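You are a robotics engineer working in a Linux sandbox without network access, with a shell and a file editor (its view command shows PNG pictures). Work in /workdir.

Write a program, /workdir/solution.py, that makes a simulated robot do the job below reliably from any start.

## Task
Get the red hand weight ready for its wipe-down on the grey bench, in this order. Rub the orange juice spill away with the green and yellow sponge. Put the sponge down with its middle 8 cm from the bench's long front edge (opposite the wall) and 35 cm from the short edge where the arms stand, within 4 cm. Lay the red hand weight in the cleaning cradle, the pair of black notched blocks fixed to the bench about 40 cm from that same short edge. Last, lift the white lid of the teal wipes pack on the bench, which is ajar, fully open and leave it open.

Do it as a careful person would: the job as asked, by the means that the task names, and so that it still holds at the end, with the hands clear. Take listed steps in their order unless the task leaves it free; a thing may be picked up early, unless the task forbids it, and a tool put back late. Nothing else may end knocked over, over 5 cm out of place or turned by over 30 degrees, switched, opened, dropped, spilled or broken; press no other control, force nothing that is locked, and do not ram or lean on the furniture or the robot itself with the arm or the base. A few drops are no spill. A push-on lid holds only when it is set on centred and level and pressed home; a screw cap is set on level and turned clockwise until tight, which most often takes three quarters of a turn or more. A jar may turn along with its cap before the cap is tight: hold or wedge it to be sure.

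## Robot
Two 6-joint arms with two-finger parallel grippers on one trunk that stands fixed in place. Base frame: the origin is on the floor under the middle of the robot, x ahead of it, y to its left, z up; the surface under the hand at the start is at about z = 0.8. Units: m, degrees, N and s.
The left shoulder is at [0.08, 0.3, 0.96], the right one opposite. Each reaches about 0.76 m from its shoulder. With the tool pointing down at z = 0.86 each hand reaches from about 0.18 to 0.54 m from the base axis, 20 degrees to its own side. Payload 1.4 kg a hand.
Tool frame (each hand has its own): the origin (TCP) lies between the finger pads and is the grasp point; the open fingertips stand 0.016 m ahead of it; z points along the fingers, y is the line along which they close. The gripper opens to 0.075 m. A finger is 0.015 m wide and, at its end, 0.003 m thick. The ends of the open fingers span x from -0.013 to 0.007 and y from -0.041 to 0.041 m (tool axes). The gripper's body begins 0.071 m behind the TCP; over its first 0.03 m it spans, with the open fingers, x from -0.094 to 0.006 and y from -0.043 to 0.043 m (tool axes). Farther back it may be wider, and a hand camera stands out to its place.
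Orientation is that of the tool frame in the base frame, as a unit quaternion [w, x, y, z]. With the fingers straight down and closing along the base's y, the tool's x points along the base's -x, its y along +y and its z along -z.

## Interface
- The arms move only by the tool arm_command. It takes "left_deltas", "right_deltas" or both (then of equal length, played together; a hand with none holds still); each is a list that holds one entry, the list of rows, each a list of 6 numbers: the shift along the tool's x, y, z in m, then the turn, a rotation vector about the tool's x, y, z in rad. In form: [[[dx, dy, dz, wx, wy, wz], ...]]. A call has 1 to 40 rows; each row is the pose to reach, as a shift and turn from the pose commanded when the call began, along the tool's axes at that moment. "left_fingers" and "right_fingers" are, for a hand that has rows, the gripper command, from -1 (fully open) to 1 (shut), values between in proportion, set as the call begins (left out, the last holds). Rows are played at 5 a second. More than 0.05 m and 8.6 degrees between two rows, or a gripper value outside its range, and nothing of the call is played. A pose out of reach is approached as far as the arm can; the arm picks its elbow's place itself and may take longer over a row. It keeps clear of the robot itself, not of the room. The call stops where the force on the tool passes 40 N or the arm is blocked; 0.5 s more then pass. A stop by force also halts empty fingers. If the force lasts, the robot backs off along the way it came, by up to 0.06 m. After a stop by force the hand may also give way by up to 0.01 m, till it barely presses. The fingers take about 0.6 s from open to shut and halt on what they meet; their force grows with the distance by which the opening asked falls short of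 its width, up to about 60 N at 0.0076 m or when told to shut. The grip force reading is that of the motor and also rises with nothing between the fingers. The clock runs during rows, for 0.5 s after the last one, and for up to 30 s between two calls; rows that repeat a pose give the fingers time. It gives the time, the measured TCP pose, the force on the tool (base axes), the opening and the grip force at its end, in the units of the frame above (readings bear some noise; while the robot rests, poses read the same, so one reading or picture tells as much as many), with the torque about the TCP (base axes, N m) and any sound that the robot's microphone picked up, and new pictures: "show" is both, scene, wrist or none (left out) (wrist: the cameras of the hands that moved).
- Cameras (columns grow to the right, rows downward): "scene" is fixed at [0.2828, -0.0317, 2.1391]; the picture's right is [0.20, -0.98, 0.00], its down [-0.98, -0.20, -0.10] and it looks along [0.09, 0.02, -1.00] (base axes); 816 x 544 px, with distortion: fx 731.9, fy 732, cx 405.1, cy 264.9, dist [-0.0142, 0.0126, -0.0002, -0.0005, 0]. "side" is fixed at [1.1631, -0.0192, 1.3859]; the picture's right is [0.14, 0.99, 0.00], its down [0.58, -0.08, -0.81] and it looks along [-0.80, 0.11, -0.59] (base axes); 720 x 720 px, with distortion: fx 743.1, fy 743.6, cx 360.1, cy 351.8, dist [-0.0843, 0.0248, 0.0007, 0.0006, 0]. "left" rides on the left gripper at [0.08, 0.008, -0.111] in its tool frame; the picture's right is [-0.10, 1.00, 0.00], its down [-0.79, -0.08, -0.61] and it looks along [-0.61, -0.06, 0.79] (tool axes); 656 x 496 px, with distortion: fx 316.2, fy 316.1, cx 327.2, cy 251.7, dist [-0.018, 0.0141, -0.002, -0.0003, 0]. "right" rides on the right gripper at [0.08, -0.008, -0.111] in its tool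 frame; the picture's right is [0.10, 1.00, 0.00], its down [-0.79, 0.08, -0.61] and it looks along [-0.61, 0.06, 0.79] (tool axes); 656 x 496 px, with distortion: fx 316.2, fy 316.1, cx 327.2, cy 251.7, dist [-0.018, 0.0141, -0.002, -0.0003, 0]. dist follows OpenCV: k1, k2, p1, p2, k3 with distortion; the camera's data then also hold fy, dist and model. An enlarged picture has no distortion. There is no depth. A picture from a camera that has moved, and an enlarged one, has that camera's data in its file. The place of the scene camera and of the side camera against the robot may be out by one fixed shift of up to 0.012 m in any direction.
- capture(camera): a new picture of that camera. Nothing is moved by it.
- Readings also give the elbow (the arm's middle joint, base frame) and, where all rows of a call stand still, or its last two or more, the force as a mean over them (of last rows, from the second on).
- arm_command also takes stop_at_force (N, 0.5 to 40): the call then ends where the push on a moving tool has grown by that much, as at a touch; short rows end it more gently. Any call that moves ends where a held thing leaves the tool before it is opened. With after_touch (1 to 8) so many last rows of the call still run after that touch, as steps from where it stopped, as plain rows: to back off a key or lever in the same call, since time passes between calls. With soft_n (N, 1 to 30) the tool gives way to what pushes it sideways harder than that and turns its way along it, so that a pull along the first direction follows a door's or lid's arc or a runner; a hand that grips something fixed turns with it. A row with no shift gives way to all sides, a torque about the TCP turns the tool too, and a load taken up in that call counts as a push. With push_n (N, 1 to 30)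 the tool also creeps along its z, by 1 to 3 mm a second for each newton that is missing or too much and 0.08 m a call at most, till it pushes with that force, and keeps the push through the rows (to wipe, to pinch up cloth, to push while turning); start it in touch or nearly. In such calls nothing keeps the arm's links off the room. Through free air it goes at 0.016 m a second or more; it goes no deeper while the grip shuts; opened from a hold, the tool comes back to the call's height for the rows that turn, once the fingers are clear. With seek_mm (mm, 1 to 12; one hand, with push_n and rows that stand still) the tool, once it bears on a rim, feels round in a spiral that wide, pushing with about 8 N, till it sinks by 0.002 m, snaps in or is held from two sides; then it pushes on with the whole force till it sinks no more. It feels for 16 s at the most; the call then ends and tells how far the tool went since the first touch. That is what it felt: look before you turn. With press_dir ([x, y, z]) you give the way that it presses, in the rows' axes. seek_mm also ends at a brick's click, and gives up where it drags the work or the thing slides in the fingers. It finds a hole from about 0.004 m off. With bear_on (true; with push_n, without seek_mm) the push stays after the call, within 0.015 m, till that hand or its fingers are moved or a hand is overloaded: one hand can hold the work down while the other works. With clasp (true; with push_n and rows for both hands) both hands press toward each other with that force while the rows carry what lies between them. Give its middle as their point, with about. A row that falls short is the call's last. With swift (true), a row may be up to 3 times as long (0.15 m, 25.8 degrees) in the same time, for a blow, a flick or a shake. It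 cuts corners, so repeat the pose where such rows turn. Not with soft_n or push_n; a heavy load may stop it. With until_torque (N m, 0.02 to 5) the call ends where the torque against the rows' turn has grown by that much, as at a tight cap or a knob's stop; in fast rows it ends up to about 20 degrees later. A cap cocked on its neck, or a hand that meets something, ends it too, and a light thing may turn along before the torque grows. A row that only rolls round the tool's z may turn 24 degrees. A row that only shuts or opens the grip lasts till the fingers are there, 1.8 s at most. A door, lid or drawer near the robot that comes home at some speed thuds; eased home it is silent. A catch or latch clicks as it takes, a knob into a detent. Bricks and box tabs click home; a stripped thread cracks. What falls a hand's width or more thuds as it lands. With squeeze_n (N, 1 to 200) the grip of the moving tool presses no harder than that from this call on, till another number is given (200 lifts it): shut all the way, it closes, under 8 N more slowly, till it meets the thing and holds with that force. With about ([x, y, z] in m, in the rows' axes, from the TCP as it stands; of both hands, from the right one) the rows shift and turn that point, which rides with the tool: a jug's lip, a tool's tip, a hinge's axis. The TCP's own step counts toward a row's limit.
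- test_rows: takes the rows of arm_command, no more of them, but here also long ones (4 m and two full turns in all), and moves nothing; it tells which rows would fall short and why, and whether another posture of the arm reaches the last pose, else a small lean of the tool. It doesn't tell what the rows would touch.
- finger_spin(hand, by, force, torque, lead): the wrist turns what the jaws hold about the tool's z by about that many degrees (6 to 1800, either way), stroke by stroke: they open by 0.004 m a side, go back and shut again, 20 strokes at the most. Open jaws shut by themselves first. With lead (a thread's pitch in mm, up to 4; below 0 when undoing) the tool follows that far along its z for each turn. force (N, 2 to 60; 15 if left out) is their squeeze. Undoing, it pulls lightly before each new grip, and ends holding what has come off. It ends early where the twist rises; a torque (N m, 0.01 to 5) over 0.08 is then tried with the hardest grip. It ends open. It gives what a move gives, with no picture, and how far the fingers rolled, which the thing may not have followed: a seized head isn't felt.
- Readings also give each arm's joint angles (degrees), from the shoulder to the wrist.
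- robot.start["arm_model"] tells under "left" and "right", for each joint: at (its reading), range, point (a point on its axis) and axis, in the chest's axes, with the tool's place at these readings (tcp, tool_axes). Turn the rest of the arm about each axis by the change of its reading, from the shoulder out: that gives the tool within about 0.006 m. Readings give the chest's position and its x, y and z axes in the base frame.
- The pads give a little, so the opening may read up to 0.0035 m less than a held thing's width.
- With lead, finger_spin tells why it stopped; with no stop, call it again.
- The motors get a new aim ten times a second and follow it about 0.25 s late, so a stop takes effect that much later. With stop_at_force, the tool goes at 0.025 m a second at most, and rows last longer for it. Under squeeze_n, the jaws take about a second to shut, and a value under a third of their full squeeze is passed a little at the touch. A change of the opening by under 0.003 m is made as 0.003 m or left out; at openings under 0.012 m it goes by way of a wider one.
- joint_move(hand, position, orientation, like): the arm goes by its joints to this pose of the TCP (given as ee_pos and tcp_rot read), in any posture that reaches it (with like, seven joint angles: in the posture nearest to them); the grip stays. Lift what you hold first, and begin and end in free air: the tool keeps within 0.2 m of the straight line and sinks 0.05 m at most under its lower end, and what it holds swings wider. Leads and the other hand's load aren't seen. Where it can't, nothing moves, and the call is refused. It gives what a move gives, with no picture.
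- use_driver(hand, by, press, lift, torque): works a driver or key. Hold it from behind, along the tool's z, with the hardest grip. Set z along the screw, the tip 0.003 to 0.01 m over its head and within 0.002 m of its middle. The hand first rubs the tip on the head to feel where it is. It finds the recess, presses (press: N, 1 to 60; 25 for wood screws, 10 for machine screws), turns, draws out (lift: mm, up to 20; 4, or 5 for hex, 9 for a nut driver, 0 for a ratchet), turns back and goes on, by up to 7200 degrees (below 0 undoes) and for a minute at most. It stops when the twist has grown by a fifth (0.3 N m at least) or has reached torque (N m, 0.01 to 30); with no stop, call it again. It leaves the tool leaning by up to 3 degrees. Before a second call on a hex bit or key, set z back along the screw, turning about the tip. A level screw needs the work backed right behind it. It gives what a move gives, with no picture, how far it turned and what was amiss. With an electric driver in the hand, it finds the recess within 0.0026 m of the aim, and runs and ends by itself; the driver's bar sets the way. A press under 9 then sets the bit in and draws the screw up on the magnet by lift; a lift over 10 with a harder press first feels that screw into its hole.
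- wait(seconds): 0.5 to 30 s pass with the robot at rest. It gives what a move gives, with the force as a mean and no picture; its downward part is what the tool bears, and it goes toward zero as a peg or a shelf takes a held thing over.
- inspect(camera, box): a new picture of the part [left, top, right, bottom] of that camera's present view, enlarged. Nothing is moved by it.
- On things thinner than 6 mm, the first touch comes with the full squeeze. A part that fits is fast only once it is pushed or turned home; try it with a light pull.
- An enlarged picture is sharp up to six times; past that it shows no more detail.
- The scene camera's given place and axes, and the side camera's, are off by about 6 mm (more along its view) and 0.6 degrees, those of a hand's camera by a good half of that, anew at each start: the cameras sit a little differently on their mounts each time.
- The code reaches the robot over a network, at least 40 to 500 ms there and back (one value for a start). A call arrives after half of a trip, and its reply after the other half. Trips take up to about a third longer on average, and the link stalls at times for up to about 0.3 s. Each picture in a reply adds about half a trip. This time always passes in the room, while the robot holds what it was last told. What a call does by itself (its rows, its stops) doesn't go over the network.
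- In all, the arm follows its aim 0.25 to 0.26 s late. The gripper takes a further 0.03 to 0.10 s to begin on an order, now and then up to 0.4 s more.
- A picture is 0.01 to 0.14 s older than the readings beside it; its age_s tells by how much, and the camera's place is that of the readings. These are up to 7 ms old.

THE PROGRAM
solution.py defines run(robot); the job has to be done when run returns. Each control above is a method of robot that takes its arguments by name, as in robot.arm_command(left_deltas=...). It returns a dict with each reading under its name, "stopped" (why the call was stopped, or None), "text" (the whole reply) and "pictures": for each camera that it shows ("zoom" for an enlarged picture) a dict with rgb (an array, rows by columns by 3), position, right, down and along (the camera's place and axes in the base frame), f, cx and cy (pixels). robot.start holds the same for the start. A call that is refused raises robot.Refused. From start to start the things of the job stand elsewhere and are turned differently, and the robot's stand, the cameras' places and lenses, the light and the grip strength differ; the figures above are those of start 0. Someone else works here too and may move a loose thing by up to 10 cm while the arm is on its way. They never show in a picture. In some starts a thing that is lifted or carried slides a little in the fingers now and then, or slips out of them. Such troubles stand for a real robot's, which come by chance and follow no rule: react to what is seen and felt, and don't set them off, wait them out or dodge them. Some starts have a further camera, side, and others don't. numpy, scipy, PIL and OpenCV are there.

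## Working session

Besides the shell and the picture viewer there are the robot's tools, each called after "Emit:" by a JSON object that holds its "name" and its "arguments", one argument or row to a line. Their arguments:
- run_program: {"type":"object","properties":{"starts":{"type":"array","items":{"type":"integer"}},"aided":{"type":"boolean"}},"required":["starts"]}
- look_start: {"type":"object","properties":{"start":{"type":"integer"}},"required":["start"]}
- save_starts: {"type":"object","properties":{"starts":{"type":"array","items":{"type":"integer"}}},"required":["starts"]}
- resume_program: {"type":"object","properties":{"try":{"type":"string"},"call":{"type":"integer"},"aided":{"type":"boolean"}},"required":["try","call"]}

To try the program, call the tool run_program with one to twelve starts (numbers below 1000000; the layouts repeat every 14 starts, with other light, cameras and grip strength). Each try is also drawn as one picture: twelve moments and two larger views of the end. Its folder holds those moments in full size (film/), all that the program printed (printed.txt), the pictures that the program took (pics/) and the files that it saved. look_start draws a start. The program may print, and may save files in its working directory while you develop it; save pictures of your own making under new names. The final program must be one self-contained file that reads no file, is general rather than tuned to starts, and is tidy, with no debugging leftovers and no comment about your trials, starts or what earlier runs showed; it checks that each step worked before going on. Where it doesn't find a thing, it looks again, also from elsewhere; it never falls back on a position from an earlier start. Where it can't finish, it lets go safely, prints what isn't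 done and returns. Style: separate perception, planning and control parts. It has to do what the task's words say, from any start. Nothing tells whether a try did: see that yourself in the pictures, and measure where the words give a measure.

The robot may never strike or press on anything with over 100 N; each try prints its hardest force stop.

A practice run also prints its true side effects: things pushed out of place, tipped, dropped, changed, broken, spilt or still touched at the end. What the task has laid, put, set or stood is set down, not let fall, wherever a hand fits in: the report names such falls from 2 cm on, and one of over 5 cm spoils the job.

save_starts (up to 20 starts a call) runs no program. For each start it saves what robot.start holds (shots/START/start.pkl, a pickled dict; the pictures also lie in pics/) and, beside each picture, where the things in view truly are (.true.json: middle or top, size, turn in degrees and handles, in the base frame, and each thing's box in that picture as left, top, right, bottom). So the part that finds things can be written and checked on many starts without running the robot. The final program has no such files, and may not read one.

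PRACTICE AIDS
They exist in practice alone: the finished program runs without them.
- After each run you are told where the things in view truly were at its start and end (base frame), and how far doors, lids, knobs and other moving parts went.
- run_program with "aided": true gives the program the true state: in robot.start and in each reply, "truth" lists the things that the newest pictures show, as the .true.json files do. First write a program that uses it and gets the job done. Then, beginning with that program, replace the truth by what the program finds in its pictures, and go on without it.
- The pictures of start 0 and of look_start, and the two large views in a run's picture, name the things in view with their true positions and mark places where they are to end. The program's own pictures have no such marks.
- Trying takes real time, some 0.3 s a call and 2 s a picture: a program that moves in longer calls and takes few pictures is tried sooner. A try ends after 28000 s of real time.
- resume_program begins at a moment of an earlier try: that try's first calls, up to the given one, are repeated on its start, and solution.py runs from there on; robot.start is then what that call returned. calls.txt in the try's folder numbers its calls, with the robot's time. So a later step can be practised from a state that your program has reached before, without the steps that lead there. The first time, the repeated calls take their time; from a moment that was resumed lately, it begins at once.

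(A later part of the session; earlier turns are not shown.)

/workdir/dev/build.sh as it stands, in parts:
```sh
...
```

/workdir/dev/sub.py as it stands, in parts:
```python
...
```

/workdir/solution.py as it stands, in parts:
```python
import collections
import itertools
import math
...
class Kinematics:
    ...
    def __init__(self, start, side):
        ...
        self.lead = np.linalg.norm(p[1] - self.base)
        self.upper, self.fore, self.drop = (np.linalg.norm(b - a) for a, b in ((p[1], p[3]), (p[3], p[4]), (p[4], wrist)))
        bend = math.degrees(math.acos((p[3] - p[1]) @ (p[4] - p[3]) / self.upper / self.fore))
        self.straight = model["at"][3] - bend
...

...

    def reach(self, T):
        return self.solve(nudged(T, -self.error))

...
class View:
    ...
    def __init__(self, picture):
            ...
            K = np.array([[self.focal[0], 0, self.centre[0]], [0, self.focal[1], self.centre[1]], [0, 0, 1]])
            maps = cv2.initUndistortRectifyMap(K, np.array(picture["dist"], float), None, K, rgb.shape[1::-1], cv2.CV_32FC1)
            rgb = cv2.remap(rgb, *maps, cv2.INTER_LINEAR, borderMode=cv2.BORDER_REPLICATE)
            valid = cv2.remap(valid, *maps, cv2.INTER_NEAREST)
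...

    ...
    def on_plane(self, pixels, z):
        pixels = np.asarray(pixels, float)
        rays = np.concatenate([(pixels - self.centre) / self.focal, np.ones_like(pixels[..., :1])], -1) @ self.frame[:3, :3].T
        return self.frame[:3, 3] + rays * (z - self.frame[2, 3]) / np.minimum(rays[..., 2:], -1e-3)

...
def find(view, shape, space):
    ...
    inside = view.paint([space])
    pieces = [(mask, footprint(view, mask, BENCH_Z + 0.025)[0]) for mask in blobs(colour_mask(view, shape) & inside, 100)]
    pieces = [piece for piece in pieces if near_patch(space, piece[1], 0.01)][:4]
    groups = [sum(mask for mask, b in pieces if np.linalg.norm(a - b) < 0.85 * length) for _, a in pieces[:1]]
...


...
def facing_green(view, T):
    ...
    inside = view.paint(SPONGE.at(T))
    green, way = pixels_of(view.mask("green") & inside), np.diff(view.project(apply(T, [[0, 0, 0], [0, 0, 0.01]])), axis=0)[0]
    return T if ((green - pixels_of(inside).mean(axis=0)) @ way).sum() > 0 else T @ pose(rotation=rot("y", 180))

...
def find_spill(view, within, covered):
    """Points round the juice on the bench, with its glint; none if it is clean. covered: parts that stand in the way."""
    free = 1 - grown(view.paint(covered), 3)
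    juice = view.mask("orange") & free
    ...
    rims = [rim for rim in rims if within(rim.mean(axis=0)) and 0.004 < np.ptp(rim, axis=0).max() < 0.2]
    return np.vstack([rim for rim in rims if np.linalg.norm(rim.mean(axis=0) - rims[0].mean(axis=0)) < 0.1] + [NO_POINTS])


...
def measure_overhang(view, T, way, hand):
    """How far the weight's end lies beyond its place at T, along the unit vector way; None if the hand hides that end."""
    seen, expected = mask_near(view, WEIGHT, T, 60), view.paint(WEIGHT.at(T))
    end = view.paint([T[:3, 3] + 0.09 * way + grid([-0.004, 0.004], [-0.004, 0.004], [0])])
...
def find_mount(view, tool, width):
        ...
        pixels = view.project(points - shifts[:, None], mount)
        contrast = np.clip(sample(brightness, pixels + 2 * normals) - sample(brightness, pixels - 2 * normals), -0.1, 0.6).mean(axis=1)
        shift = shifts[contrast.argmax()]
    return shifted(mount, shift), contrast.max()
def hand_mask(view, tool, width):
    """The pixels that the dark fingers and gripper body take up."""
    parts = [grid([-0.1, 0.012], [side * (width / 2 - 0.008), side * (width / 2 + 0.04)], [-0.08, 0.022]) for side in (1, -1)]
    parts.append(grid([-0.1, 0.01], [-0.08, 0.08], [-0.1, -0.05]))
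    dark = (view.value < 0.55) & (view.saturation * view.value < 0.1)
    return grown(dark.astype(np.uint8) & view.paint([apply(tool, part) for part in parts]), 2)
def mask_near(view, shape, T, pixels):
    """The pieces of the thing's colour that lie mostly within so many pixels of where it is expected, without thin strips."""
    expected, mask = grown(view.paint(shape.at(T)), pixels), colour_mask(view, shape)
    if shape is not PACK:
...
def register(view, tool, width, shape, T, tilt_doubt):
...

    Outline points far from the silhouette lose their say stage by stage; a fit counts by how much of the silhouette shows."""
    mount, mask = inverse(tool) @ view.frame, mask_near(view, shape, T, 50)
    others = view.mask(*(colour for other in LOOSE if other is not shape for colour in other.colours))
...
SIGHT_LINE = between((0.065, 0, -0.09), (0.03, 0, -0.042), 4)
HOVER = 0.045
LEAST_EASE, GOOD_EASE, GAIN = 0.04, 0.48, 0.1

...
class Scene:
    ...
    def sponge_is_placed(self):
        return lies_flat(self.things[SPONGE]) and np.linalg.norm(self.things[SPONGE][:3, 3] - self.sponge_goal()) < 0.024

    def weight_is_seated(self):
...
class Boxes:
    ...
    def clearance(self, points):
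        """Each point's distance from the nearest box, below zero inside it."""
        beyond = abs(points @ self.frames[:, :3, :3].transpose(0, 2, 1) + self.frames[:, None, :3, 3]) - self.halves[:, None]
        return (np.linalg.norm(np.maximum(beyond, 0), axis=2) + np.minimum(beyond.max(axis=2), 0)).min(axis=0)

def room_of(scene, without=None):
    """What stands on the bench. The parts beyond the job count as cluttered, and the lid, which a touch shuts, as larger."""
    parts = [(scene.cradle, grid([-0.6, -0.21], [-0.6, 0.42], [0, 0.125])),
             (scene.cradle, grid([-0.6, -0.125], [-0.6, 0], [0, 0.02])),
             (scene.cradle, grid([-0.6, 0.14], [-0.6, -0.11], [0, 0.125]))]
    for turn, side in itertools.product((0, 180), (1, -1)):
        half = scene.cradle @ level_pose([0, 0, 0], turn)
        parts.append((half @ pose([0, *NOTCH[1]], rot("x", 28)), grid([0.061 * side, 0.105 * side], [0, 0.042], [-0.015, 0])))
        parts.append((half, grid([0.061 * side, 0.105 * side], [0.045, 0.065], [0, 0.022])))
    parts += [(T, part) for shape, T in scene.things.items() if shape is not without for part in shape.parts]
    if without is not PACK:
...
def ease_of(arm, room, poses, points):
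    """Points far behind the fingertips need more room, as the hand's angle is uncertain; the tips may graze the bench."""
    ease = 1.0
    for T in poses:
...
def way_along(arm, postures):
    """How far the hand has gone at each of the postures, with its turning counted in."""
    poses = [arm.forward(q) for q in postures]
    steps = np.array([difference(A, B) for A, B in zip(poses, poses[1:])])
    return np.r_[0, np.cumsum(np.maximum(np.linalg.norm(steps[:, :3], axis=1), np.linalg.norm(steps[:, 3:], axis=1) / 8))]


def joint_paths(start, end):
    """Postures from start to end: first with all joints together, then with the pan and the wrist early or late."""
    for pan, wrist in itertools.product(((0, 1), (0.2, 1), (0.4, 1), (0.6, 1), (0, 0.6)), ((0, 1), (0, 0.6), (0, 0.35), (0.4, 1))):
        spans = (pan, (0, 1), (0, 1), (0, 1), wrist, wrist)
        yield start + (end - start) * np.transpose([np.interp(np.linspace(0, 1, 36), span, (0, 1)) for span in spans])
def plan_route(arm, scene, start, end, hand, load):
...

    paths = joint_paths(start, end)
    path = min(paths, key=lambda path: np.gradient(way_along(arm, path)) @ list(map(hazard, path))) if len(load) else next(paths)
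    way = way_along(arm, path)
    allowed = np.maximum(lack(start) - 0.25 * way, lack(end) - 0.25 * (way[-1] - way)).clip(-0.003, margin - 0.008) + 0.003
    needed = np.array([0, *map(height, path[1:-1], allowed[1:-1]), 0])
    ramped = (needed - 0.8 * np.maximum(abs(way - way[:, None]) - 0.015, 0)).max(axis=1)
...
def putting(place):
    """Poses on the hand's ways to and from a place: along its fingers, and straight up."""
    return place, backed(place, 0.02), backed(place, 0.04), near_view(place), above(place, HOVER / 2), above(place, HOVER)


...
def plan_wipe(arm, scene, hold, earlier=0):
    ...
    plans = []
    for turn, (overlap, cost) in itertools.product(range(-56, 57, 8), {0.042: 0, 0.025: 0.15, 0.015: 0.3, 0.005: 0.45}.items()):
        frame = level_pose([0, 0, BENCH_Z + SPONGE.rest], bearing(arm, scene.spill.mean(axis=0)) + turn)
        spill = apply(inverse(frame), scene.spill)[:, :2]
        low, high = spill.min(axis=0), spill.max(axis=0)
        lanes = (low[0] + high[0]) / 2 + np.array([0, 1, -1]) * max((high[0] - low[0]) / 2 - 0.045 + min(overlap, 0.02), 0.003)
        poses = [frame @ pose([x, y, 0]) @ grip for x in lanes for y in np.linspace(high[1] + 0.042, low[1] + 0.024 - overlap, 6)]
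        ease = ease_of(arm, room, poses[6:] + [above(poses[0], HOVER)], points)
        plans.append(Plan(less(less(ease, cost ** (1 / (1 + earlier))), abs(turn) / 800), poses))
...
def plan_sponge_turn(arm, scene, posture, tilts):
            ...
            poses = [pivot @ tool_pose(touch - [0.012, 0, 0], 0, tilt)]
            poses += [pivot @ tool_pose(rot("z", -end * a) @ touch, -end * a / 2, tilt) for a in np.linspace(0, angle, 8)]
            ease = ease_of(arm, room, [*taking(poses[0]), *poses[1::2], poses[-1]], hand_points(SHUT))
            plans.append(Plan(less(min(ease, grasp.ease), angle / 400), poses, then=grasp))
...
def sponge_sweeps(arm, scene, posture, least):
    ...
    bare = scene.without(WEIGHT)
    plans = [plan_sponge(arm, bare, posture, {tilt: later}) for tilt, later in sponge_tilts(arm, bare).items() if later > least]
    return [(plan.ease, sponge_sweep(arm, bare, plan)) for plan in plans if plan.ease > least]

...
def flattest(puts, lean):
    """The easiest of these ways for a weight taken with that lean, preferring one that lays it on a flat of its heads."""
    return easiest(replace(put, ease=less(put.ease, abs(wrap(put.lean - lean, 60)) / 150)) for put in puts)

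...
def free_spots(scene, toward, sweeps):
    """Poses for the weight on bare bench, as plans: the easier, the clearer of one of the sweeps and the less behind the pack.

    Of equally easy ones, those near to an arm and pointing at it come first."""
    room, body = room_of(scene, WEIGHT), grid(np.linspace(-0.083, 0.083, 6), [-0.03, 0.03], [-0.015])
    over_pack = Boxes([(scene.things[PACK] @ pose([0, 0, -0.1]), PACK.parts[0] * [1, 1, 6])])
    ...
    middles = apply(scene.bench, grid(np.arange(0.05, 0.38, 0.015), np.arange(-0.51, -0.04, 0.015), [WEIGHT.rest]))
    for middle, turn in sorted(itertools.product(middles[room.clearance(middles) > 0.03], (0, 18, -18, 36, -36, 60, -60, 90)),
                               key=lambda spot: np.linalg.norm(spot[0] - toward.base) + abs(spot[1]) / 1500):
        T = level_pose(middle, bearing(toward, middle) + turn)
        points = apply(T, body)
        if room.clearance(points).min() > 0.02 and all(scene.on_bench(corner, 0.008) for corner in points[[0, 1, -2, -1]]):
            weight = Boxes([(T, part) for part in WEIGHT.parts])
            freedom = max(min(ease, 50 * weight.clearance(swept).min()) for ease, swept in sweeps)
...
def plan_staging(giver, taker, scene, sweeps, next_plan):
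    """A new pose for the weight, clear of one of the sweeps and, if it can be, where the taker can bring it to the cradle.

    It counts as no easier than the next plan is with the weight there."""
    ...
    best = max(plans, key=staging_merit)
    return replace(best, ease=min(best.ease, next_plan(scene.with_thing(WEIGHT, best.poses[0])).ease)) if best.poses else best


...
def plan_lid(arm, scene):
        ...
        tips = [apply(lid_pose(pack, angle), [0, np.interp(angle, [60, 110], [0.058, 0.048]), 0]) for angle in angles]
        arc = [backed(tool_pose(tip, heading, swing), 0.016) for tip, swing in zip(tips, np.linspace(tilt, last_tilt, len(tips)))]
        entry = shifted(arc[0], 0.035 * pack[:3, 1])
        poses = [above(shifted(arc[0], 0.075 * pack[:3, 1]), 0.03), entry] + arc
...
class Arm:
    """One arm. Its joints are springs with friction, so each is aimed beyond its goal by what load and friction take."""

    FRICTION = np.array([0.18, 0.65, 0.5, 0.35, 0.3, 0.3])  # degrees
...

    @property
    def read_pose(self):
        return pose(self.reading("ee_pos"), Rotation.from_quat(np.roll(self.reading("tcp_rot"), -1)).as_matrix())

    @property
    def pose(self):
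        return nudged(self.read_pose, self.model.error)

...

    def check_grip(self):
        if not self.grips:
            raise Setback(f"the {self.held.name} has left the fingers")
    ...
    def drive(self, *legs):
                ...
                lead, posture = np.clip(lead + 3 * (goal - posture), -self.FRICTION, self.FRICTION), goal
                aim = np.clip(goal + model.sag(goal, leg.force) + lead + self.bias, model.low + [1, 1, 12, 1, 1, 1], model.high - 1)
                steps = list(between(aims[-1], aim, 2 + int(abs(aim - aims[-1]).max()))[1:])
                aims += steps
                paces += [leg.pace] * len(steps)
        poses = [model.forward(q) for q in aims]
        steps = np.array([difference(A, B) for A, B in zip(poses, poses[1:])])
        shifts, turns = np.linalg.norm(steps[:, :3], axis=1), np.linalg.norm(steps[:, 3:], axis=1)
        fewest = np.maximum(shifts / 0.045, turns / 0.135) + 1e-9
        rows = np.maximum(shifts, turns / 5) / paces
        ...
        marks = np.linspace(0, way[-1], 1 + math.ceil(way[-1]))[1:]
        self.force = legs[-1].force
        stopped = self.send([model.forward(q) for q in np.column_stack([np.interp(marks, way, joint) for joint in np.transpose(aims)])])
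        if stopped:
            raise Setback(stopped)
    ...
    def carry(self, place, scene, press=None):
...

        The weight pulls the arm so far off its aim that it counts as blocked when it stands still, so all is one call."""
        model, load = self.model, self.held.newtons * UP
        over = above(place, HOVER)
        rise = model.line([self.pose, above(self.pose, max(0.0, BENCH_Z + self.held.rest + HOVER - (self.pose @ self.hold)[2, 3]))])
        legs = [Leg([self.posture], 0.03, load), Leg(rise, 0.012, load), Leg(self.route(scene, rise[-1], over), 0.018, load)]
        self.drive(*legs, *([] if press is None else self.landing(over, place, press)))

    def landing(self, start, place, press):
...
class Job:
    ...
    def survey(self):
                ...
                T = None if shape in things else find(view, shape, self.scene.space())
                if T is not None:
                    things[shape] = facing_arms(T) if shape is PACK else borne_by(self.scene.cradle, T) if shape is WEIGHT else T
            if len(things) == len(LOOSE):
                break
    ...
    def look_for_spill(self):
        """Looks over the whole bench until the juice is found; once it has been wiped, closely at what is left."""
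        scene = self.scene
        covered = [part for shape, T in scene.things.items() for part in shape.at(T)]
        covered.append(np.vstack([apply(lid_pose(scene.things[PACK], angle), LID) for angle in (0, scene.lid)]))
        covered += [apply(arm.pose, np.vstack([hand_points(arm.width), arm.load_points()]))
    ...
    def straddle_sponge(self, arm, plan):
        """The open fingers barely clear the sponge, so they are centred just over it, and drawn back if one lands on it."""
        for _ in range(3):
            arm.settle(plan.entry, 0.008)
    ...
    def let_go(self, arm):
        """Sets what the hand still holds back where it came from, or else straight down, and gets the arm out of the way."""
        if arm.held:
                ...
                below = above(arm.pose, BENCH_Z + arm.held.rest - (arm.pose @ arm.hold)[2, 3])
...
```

```bash
cd /workdir; mkdir -p bak && cp -r src bak/src_036 && cd dev && python3 - <<'E'
from sub import sub
sub('a_geom',
('import collections\n','''"""Wipes up the juice, puts the sponge down, lays the hand weight in its cradle and opens the wipes pack.

Parts: geometry, perception (pictures to poses), planning (poses to tool paths) and control (arms, and the job)."""

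import collections
'''),
('''        self.upper, self.fore, self.drop = (np.linalg.norm(b - a) for a, b in ((p[1], p[3]), (p[3], p[4]), (p[4], wrist)))
''','''        self.upper, self.fore, self.drop = np.linalg.norm([p[3] - p[1], p[4] - p[3], wrist - p[4]], axis=1)
'''))
sub('b_see',
('''            maps = cv2.initUndistortRectifyMap(K, np.array(picture["dist"], float), None, K, rgb.shape[1::-1], cv2.CV_32FC1)
''','''            distortion = np.array(picture["dist"], float)
            maps = cv2.initUndistortRectifyMap(K, distortion, None, K, rgb.shape[1::-1], cv2.CV_32FC1)
'''),
('''        pixels = np.asarray(pixels, float)
        rays = np.concatenate([(pixels - self.centre) / self.focal, np.ones_like(pixels[..., :1])], -1) @ self.frame[:3, :3].T
''','''        slopes = (np.asarray(pixels, float) - self.centre) / self.focal
        rays = np.concatenate([slopes, np.ones_like(slopes[..., :1])], -1) @ self.frame[:3, :3].T
'''))
sub('c_find',
('''    pieces = [(mask, footprint(view, mask, BENCH_Z + 0.025)[0]) for mask in blobs(colour_mask(view, shape) & inside, 100)]
''','''    masks = blobs(colour_mask(view, shape) & inside, 100)
    pieces = [(mask, footprint(view, mask, BENCH_Z + 0.025)[0]) for mask in masks]
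'''),
('''    green, way = pixels_of(view.mask("green") & inside), np.diff(view.project(apply(T, [[0, 0, 0], [0, 0, 0.01]])), axis=0)[0]
''','''    green = pixels_of(view.mask("green") & inside)
    way = np.diff(view.project(apply(T, [[0, 0, 0], [0, 0, 0.01]])), axis=0)[0]
'''),
('''    """Points round the juice on the bench, with its glint; none if it is clean. covered: parts that stand in the way."""
''','''    """Points round the juice on the bench, with its glint; none if it is clean. covered: parts in the way."""
'''),
('''    return np.vstack([rim for rim in rims if np.linalg.norm(rim.mean(axis=0) - rims[0].mean(axis=0)) < 0.1] + [NO_POINTS])
''','''    rims = [rim for rim in rims if np.linalg.norm(rim.mean(axis=0) - rims[0].mean(axis=0)) < 0.1]
    return np.vstack(rims + [NO_POINTS])
'''),
('''    """How far the weight's end lies beyond its place at T, along the unit vector way; None if the hand hides that end."""
''','''    """How far the weight's end lies beyond its place at T, along the unit vector way; None if the hand hides it."""
'''),
('''        contrast = np.clip(sample(brightness, pixels + 2 * normals) - sample(brightness, pixels - 2 * normals), -0.1, 0.6).mean(axis=1)
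''','''        contrast = sample(brightness, pixels + 2 * normals) - sample(brightness, pixels - 2 * normals)
        contrast = np.clip(contrast, -0.1, 0.6).mean(axis=1)
'''),
('''    parts = [grid([-0.1, 0.012], [side * (width / 2 - 0.008), side * (width / 2 + 0.04)], [-0.08, 0.022]) for side in (1, -1)]
    parts.append(grid([-0.1, 0.01], [-0.08, 0.08], [-0.1, -0.05]))
''','''    finger = grid([-0.1, 0.012], [width / 2 - 0.008, width / 2 + 0.04], [-0.08, 0.022])
    parts = [finger, finger * [1, -1, 1], grid([-0.1, 0.01], [-0.08, 0.08], [-0.1, -0.05])]
'''),
('''    """The pieces of the thing's colour that lie mostly within so many pixels of where it is expected, without thin strips."""
''','''    """The pieces of the thing's colour that lie mostly within so many pixels of its place, without thin strips."""
'''),
('''    Outline points far from the silhouette lose their say stage by stage; a fit counts by how much of the silhouette shows."""
''','''    Outline points far from the silhouette lose their say stage by stage.
    A fit counts by how much of the silhouette shows in the picture."""
'''))
sub('d_plan',
('''        return lies_flat(self.things[SPONGE]) and np.linalg.norm(self.things[SPONGE][:3, 3] - self.sponge_goal()) < 0.024
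''','''        sponge = self.things[SPONGE]
        return lies_flat(sponge) and np.linalg.norm(sponge[:3, 3] - self.sponge_goal()) < 0.024
'''),
('''        beyond = abs(points @ self.frames[:, :3, :3].transpose(0, 2, 1) + self.frames[:, None, :3, 3]) - self.halves[:, None]
''','''        local = points @ self.frames[:, :3, :3].transpose(0, 2, 1) + self.frames[:, None, :3, 3]
        beyond = abs(local) - self.halves[:, None]
'''),
('''    """What stands on the bench. The parts beyond the job count as cluttered, and the lid, which a touch shuts, as larger."""
''','''    """What stands on the bench.

    The bench beyond the job counts as cluttered, and the lid, which a touch shuts, as larger than it is."""
'''),
('''        half = scene.cradle @ level_pose([0, 0, 0], turn)
        parts.append((half @ pose([0, *NOTCH[1]], rot("x", 28)), grid([0.061 * side, 0.105 * side], [0, 0.042], [-0.015, 0])))
        parts.append((half, grid([0.061 * side, 0.105 * side], [0.045, 0.065], [0, 0.022])))
''','''        half, block = scene.cradle @ level_pose([0, 0, 0], turn), [0.061 * side, 0.105 * side]
        parts.append((half @ pose([0, *NOTCH[1]], rot("x", 28)), grid(block, [0, 0.042], [-0.015, 0])))
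        parts.append((half, grid(block, [0.045, 0.065], [0, 0.022])))
'''),
('''    """Points far behind the fingertips need more room, as the hand's angle is uncertain; the tips may graze the bench."""
''','''    """How well within reach and how clear of everything the hand's points are at the worst of the poses.

    Points far behind the fingertips need more room, as the hand's angle is uncertain; the tips may graze the bench."""
'''),
('''    poses = [arm.forward(q) for q in postures]
    steps = np.array([difference(A, B) for A, B in zip(poses, poses[1:])])
    return np.r_[0, np.cumsum(np.maximum(np.linalg.norm(steps[:, :3], axis=1), np.linalg.norm(steps[:, 3:], axis=1) / 8))]
''','''    shifts, turns = arm.strides(postures)
    return np.r_[0, np.cumsum(np.maximum(shifts, turns / 8))]
'''),
('''    for pan, wrist in itertools.product(((0, 1), (0.2, 1), (0.4, 1), (0.6, 1), (0, 0.6)), ((0, 1), (0, 0.6), (0, 0.35), (0.4, 1))):
''','''    pans, wrists = ((0, 1), (0.2, 1), (0.4, 1), (0.6, 1), (0, 0.6)), ((0, 1), (0, 0.6), (0, 0.35), (0.4, 1))
    for pan, wrist in itertools.product(pans, wrists):
'''),
('''    paths = joint_paths(start, end)
    path = min(paths, key=lambda path: np.gradient(way_along(arm, path)) @ list(map(hazard, path))) if len(load) else next(paths)
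    way = way_along(arm, path)
    allowed = np.maximum(lack(start) - 0.25 * way, lack(end) - 0.25 * (way[-1] - way)).clip(-0.003, margin - 0.008) + 0.003
''','''    def risk(path):
        return np.gradient(way_along(arm, path)) @ list(map(hazard, path))

    path = min(joint_paths(start, end), key=risk) if len(load) else next(joint_paths(start, end))
    way = way_along(arm, path)
    allowed = np.maximum(lack(start) - 0.25 * way, lack(end) - 0.25 * (way[-1] - way))
    allowed = allowed.clip(-0.003, margin - 0.008) + 0.003
'''),
('''    return place, backed(place, 0.02), backed(place, 0.04), near_view(place), above(place, HOVER / 2), above(place, HOVER)
''','''    return (place, backed(place, 0.02), backed(place, 0.04), near_view(place),
            above(place, HOVER / 2), above(place, HOVER))
'''),
('''    for turn, (overlap, cost) in itertools.product(range(-56, 57, 8), {0.042: 0, 0.025: 0.15, 0.015: 0.3, 0.005: 0.45}.items()):
''','''    for turn, (overlap, cost) in itertools.product(range(-56, 57, 8), OVERLAP_COSTS.items()):
'''),
('''        lanes = (low[0] + high[0]) / 2 + np.array([0, 1, -1]) * max((high[0] - low[0]) / 2 - 0.045 + min(overlap, 0.02), 0.003)
        poses = [frame @ pose([x, y, 0]) @ grip for x in lanes for y in np.linspace(high[1] + 0.042, low[1] + 0.024 - overlap, 6)]
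''','''        apart = max((high[0] - low[0]) / 2 - 0.045 + min(overlap, 0.02), 0.003)
        lanes = (low[0] + high[0]) / 2 + np.array([0, apart, -apart])
        stops = np.linspace(high[1] + 0.042, low[1] + 0.024 - overlap, 6)
        poses = [frame @ pose([x, y, 0]) @ grip for x in lanes for y in stops]
'''),
('''HOVER = 0.045
''','''OVERLAP_COSTS = {0.042: 0, 0.025: 0.15, 0.015: 0.3, 0.005: 0.45}
HOVER = 0.045
'''),
('''            poses += [pivot @ tool_pose(rot("z", -end * a) @ touch, -end * a / 2, tilt) for a in np.linspace(0, angle, 8)]
''','''            poses += [pivot @ tool_pose(rot("z", a) @ touch, a / 2, tilt) for a in np.linspace(0, -end * angle, 8)]
'''),
('''    plans = [plan_sponge(arm, bare, posture, {tilt: later}) for tilt, later in sponge_tilts(arm, bare).items() if later > least]
''','''    tilts = sponge_tilts(arm, bare)
    plans = [plan_sponge(arm, bare, posture, {tilt: later}) for tilt, later in tilts.items() if later > least]
'''),
('''    """The easiest of these ways for a weight taken with that lean, preferring one that lays it on a flat of its heads."""
''','''    """The easiest of these ways for a weight taken with that lean; best is one that lays it on a flat of its heads."""
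'''),
('''    """Poses for the weight on bare bench, as plans: the easier, the clearer of one of the sweeps and the less behind the pack.

    Of equally easy ones, those near to an arm and pointing at it come first."""
''','''    """Poses for the weight on bare bench, as plans.

    A spot is the easier, the clearer it is of one of the sweeps and the less it lies behind the pack.
    Of equally easy ones, those near to an arm and pointing at it come first."""
'''),
('''    for middle, turn in sorted(itertools.product(middles[room.clearance(middles) > 0.03], (0, 18, -18, 36, -36, 60, -60, 90)),
                               key=lambda spot: np.linalg.norm(spot[0] - toward.base) + abs(spot[1]) / 1500):
''','''    choices = itertools.product(middles[room.clearance(middles) > 0.03], (0, 18, -18, 36, -36, 60, -60, 90))
    for middle, turn in sorted(choices, key=lambda spot: np.linalg.norm(spot[0] - toward.base) + abs(spot[1]) / 1500):
'''),
('''        if room.clearance(points).min() > 0.02 and all(scene.on_bench(corner, 0.008) for corner in points[[0, 1, -2, -1]]):
''','''        corners = points[[0, 1, -2, -1]]
        if room.clearance(points).min() > 0.02 and all(scene.on_bench(corner, 0.008) for corner in corners):
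'''),
('''    """A new pose for the weight, clear of one of the sweeps and, if it can be, where the taker can bring it to the cradle.
''','''    """A new pose for the weight, clear of one of the sweeps, and best where the taker can bring it to the cradle.
'''),
('''    return replace(best, ease=min(best.ease, next_plan(scene.with_thing(WEIGHT, best.poses[0])).ease)) if best.poses else best
''','''    if not best.poses:
        return best
    return replace(best, ease=min(best.ease, next_plan(scene.with_thing(WEIGHT, best.poses[0])).ease))
'''),
('''        arc = [backed(tool_pose(tip, heading, swing), 0.016) for tip, swing in zip(tips, np.linspace(tilt, last_tilt, len(tips)))]
''','''        swings = np.linspace(tilt, last_tilt, len(tips))
        arc = [backed(tool_pose(tip, heading, swing), 0.016) for tip, swing in zip(tips, swings)]
'''))
sub('a_geom',
('''    def reach(self, T):
''','''    def strides(self, postures):
        """How far the tool shifts (m) and turns (rad) from each of the postures to the next."""
        poses = [self.forward(q) for q in postures]
        steps = np.array([difference(A, B) for A, B in zip(poses, poses[1:])])
        return np.linalg.norm(steps[:, :3], axis=1), np.linalg.norm(steps[:, 3:], axis=1)

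    def reach(self, T):
'''))
sub('e_arm',
('''    """One arm. Its joints are springs with friction, so each is aimed beyond its goal by what load and friction take."""
''','''    """One arm. Its joints are springs with friction, so each is aimed beyond its goal by what load and friction take."""
'''.replace("Its joints are springs with friction, so each is aimed beyond its goal by what load and friction take","Its joints are springy, so each is aimed beyond its goal by what load and friction take")),
('''                aim = np.clip(goal + model.sag(goal, leg.force) + lead + self.bias, model.low + [1, 1, 12, 1, 1, 1], model.high - 1)
''','''                aim = goal + model.sag(goal, leg.force) + lead + self.bias
                aim = np.clip(aim, model.low + [1, 1, 12, 1, 1, 1], model.high - 1)
'''),
('''        poses = [model.forward(q) for q in aims]
        steps = np.array([difference(A, B) for A, B in zip(poses, poses[1:])])
        shifts, turns = np.linalg.norm(steps[:, :3], axis=1), np.linalg.norm(steps[:, 3:], axis=1)
''','''        shifts, turns = model.strides(aims)
'''),
('''        self.force = legs[-1].force
        stopped = self.send([model.forward(q) for q in np.column_stack([np.interp(marks, way, joint) for joint in np.transpose(aims)])])
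''','''        aims = np.column_stack([np.interp(marks, way, joint) for joint in np.transpose(aims)])
        self.force = legs[-1].force
        stopped = self.send([model.forward(q) for q in aims])
'''),
('''        The weight pulls the arm so far off its aim that it counts as blocked when it stands still, so all is one call."""
''','''        All is one call: the weight pulls the arm so far off its aim that it would count as blocked at rest."""
'''),
('''        rise = model.line([self.pose, above(self.pose, max(0.0, BENCH_Z + self.held.rest + HOVER - (self.pose @ self.hold)[2, 3]))])
        legs = [Leg([self.posture], 0.03, load), Leg(rise, 0.012, load), Leg(self.route(scene, rise[-1], over), 0.018, load)]
        self.drive(*legs, *([] if press is None else self.landing(over, place, press)))
''','''        rise = model.line([self.pose, above(self.pose, max(0.0, HOVER - self.lift))])
        self.drive(Leg([self.posture], 0.03, load), Leg(rise, 0.012, load),
                   Leg(self.route(scene, rise[-1], over), 0.018, load),
                   *([] if press is None else self.landing(over, place, press)))
'''),
('''    def check_grip(self):
''','''    @property
    def lift(self):
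        """How high the held thing is over the bench."""
        return (self.pose @ self.hold)[2, 3] - self.held.rest - BENCH_Z

    def check_grip(self):
'''))
sub('f_job',
('''                if T is not None:
                    things[shape] = facing_arms(T) if shape is PACK else borne_by(self.scene.cradle, T) if shape is WEIGHT else T
''','''                if T is not None and shape is WEIGHT:
                    things[shape] = borne_by(self.scene.cradle, T)
                elif T is not None:
                    things[shape] = facing_arms(T) if shape is PACK else T
'''),
('''        """The open fingers barely clear the sponge, so they are centred just over it, and drawn back if one lands on it."""
''','''        """The open fingers barely clear the sponge: they are centred over it, and drawn back if one lands on it."""
'''),
('''        """Sets what the hand still holds back where it came from, or else straight down, and gets the arm out of the way."""
''','''        """Sets what the hand still holds back where it came from, or else straight down, and parks the arm."""
'''),
('''                below = above(arm.pose, BENCH_Z + arm.held.rest - (arm.pose @ arm.hold)[2, 3])
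                self.attempt(lambda: arm.drive(*arm.landing(arm.pose, below, 1)))
''','''                self.attempt(lambda: arm.drive(*arm.landing(arm.pose, above(arm.pose, -arm.lift), 1)))
'''),
('''        """Looks over the whole bench until the juice is found; once it has been wiped, closely at what is left."""
''','''        """Looks over the whole bench until the juice is found; once it has been wiped, closely at what is left.

        A speck that outlasts many wipes is taken for a mark on the bench."""
'''))
E
cd /workdir; sh dev/build.sh final; awk 'length($0)>120 {print NR": "$0}' solution.py; python3 -c "import solution"
```

```text
1615 solution.py
```

```bash
cd /workdir; sh dev/build.sh
```

```text
1696 solution.py
```

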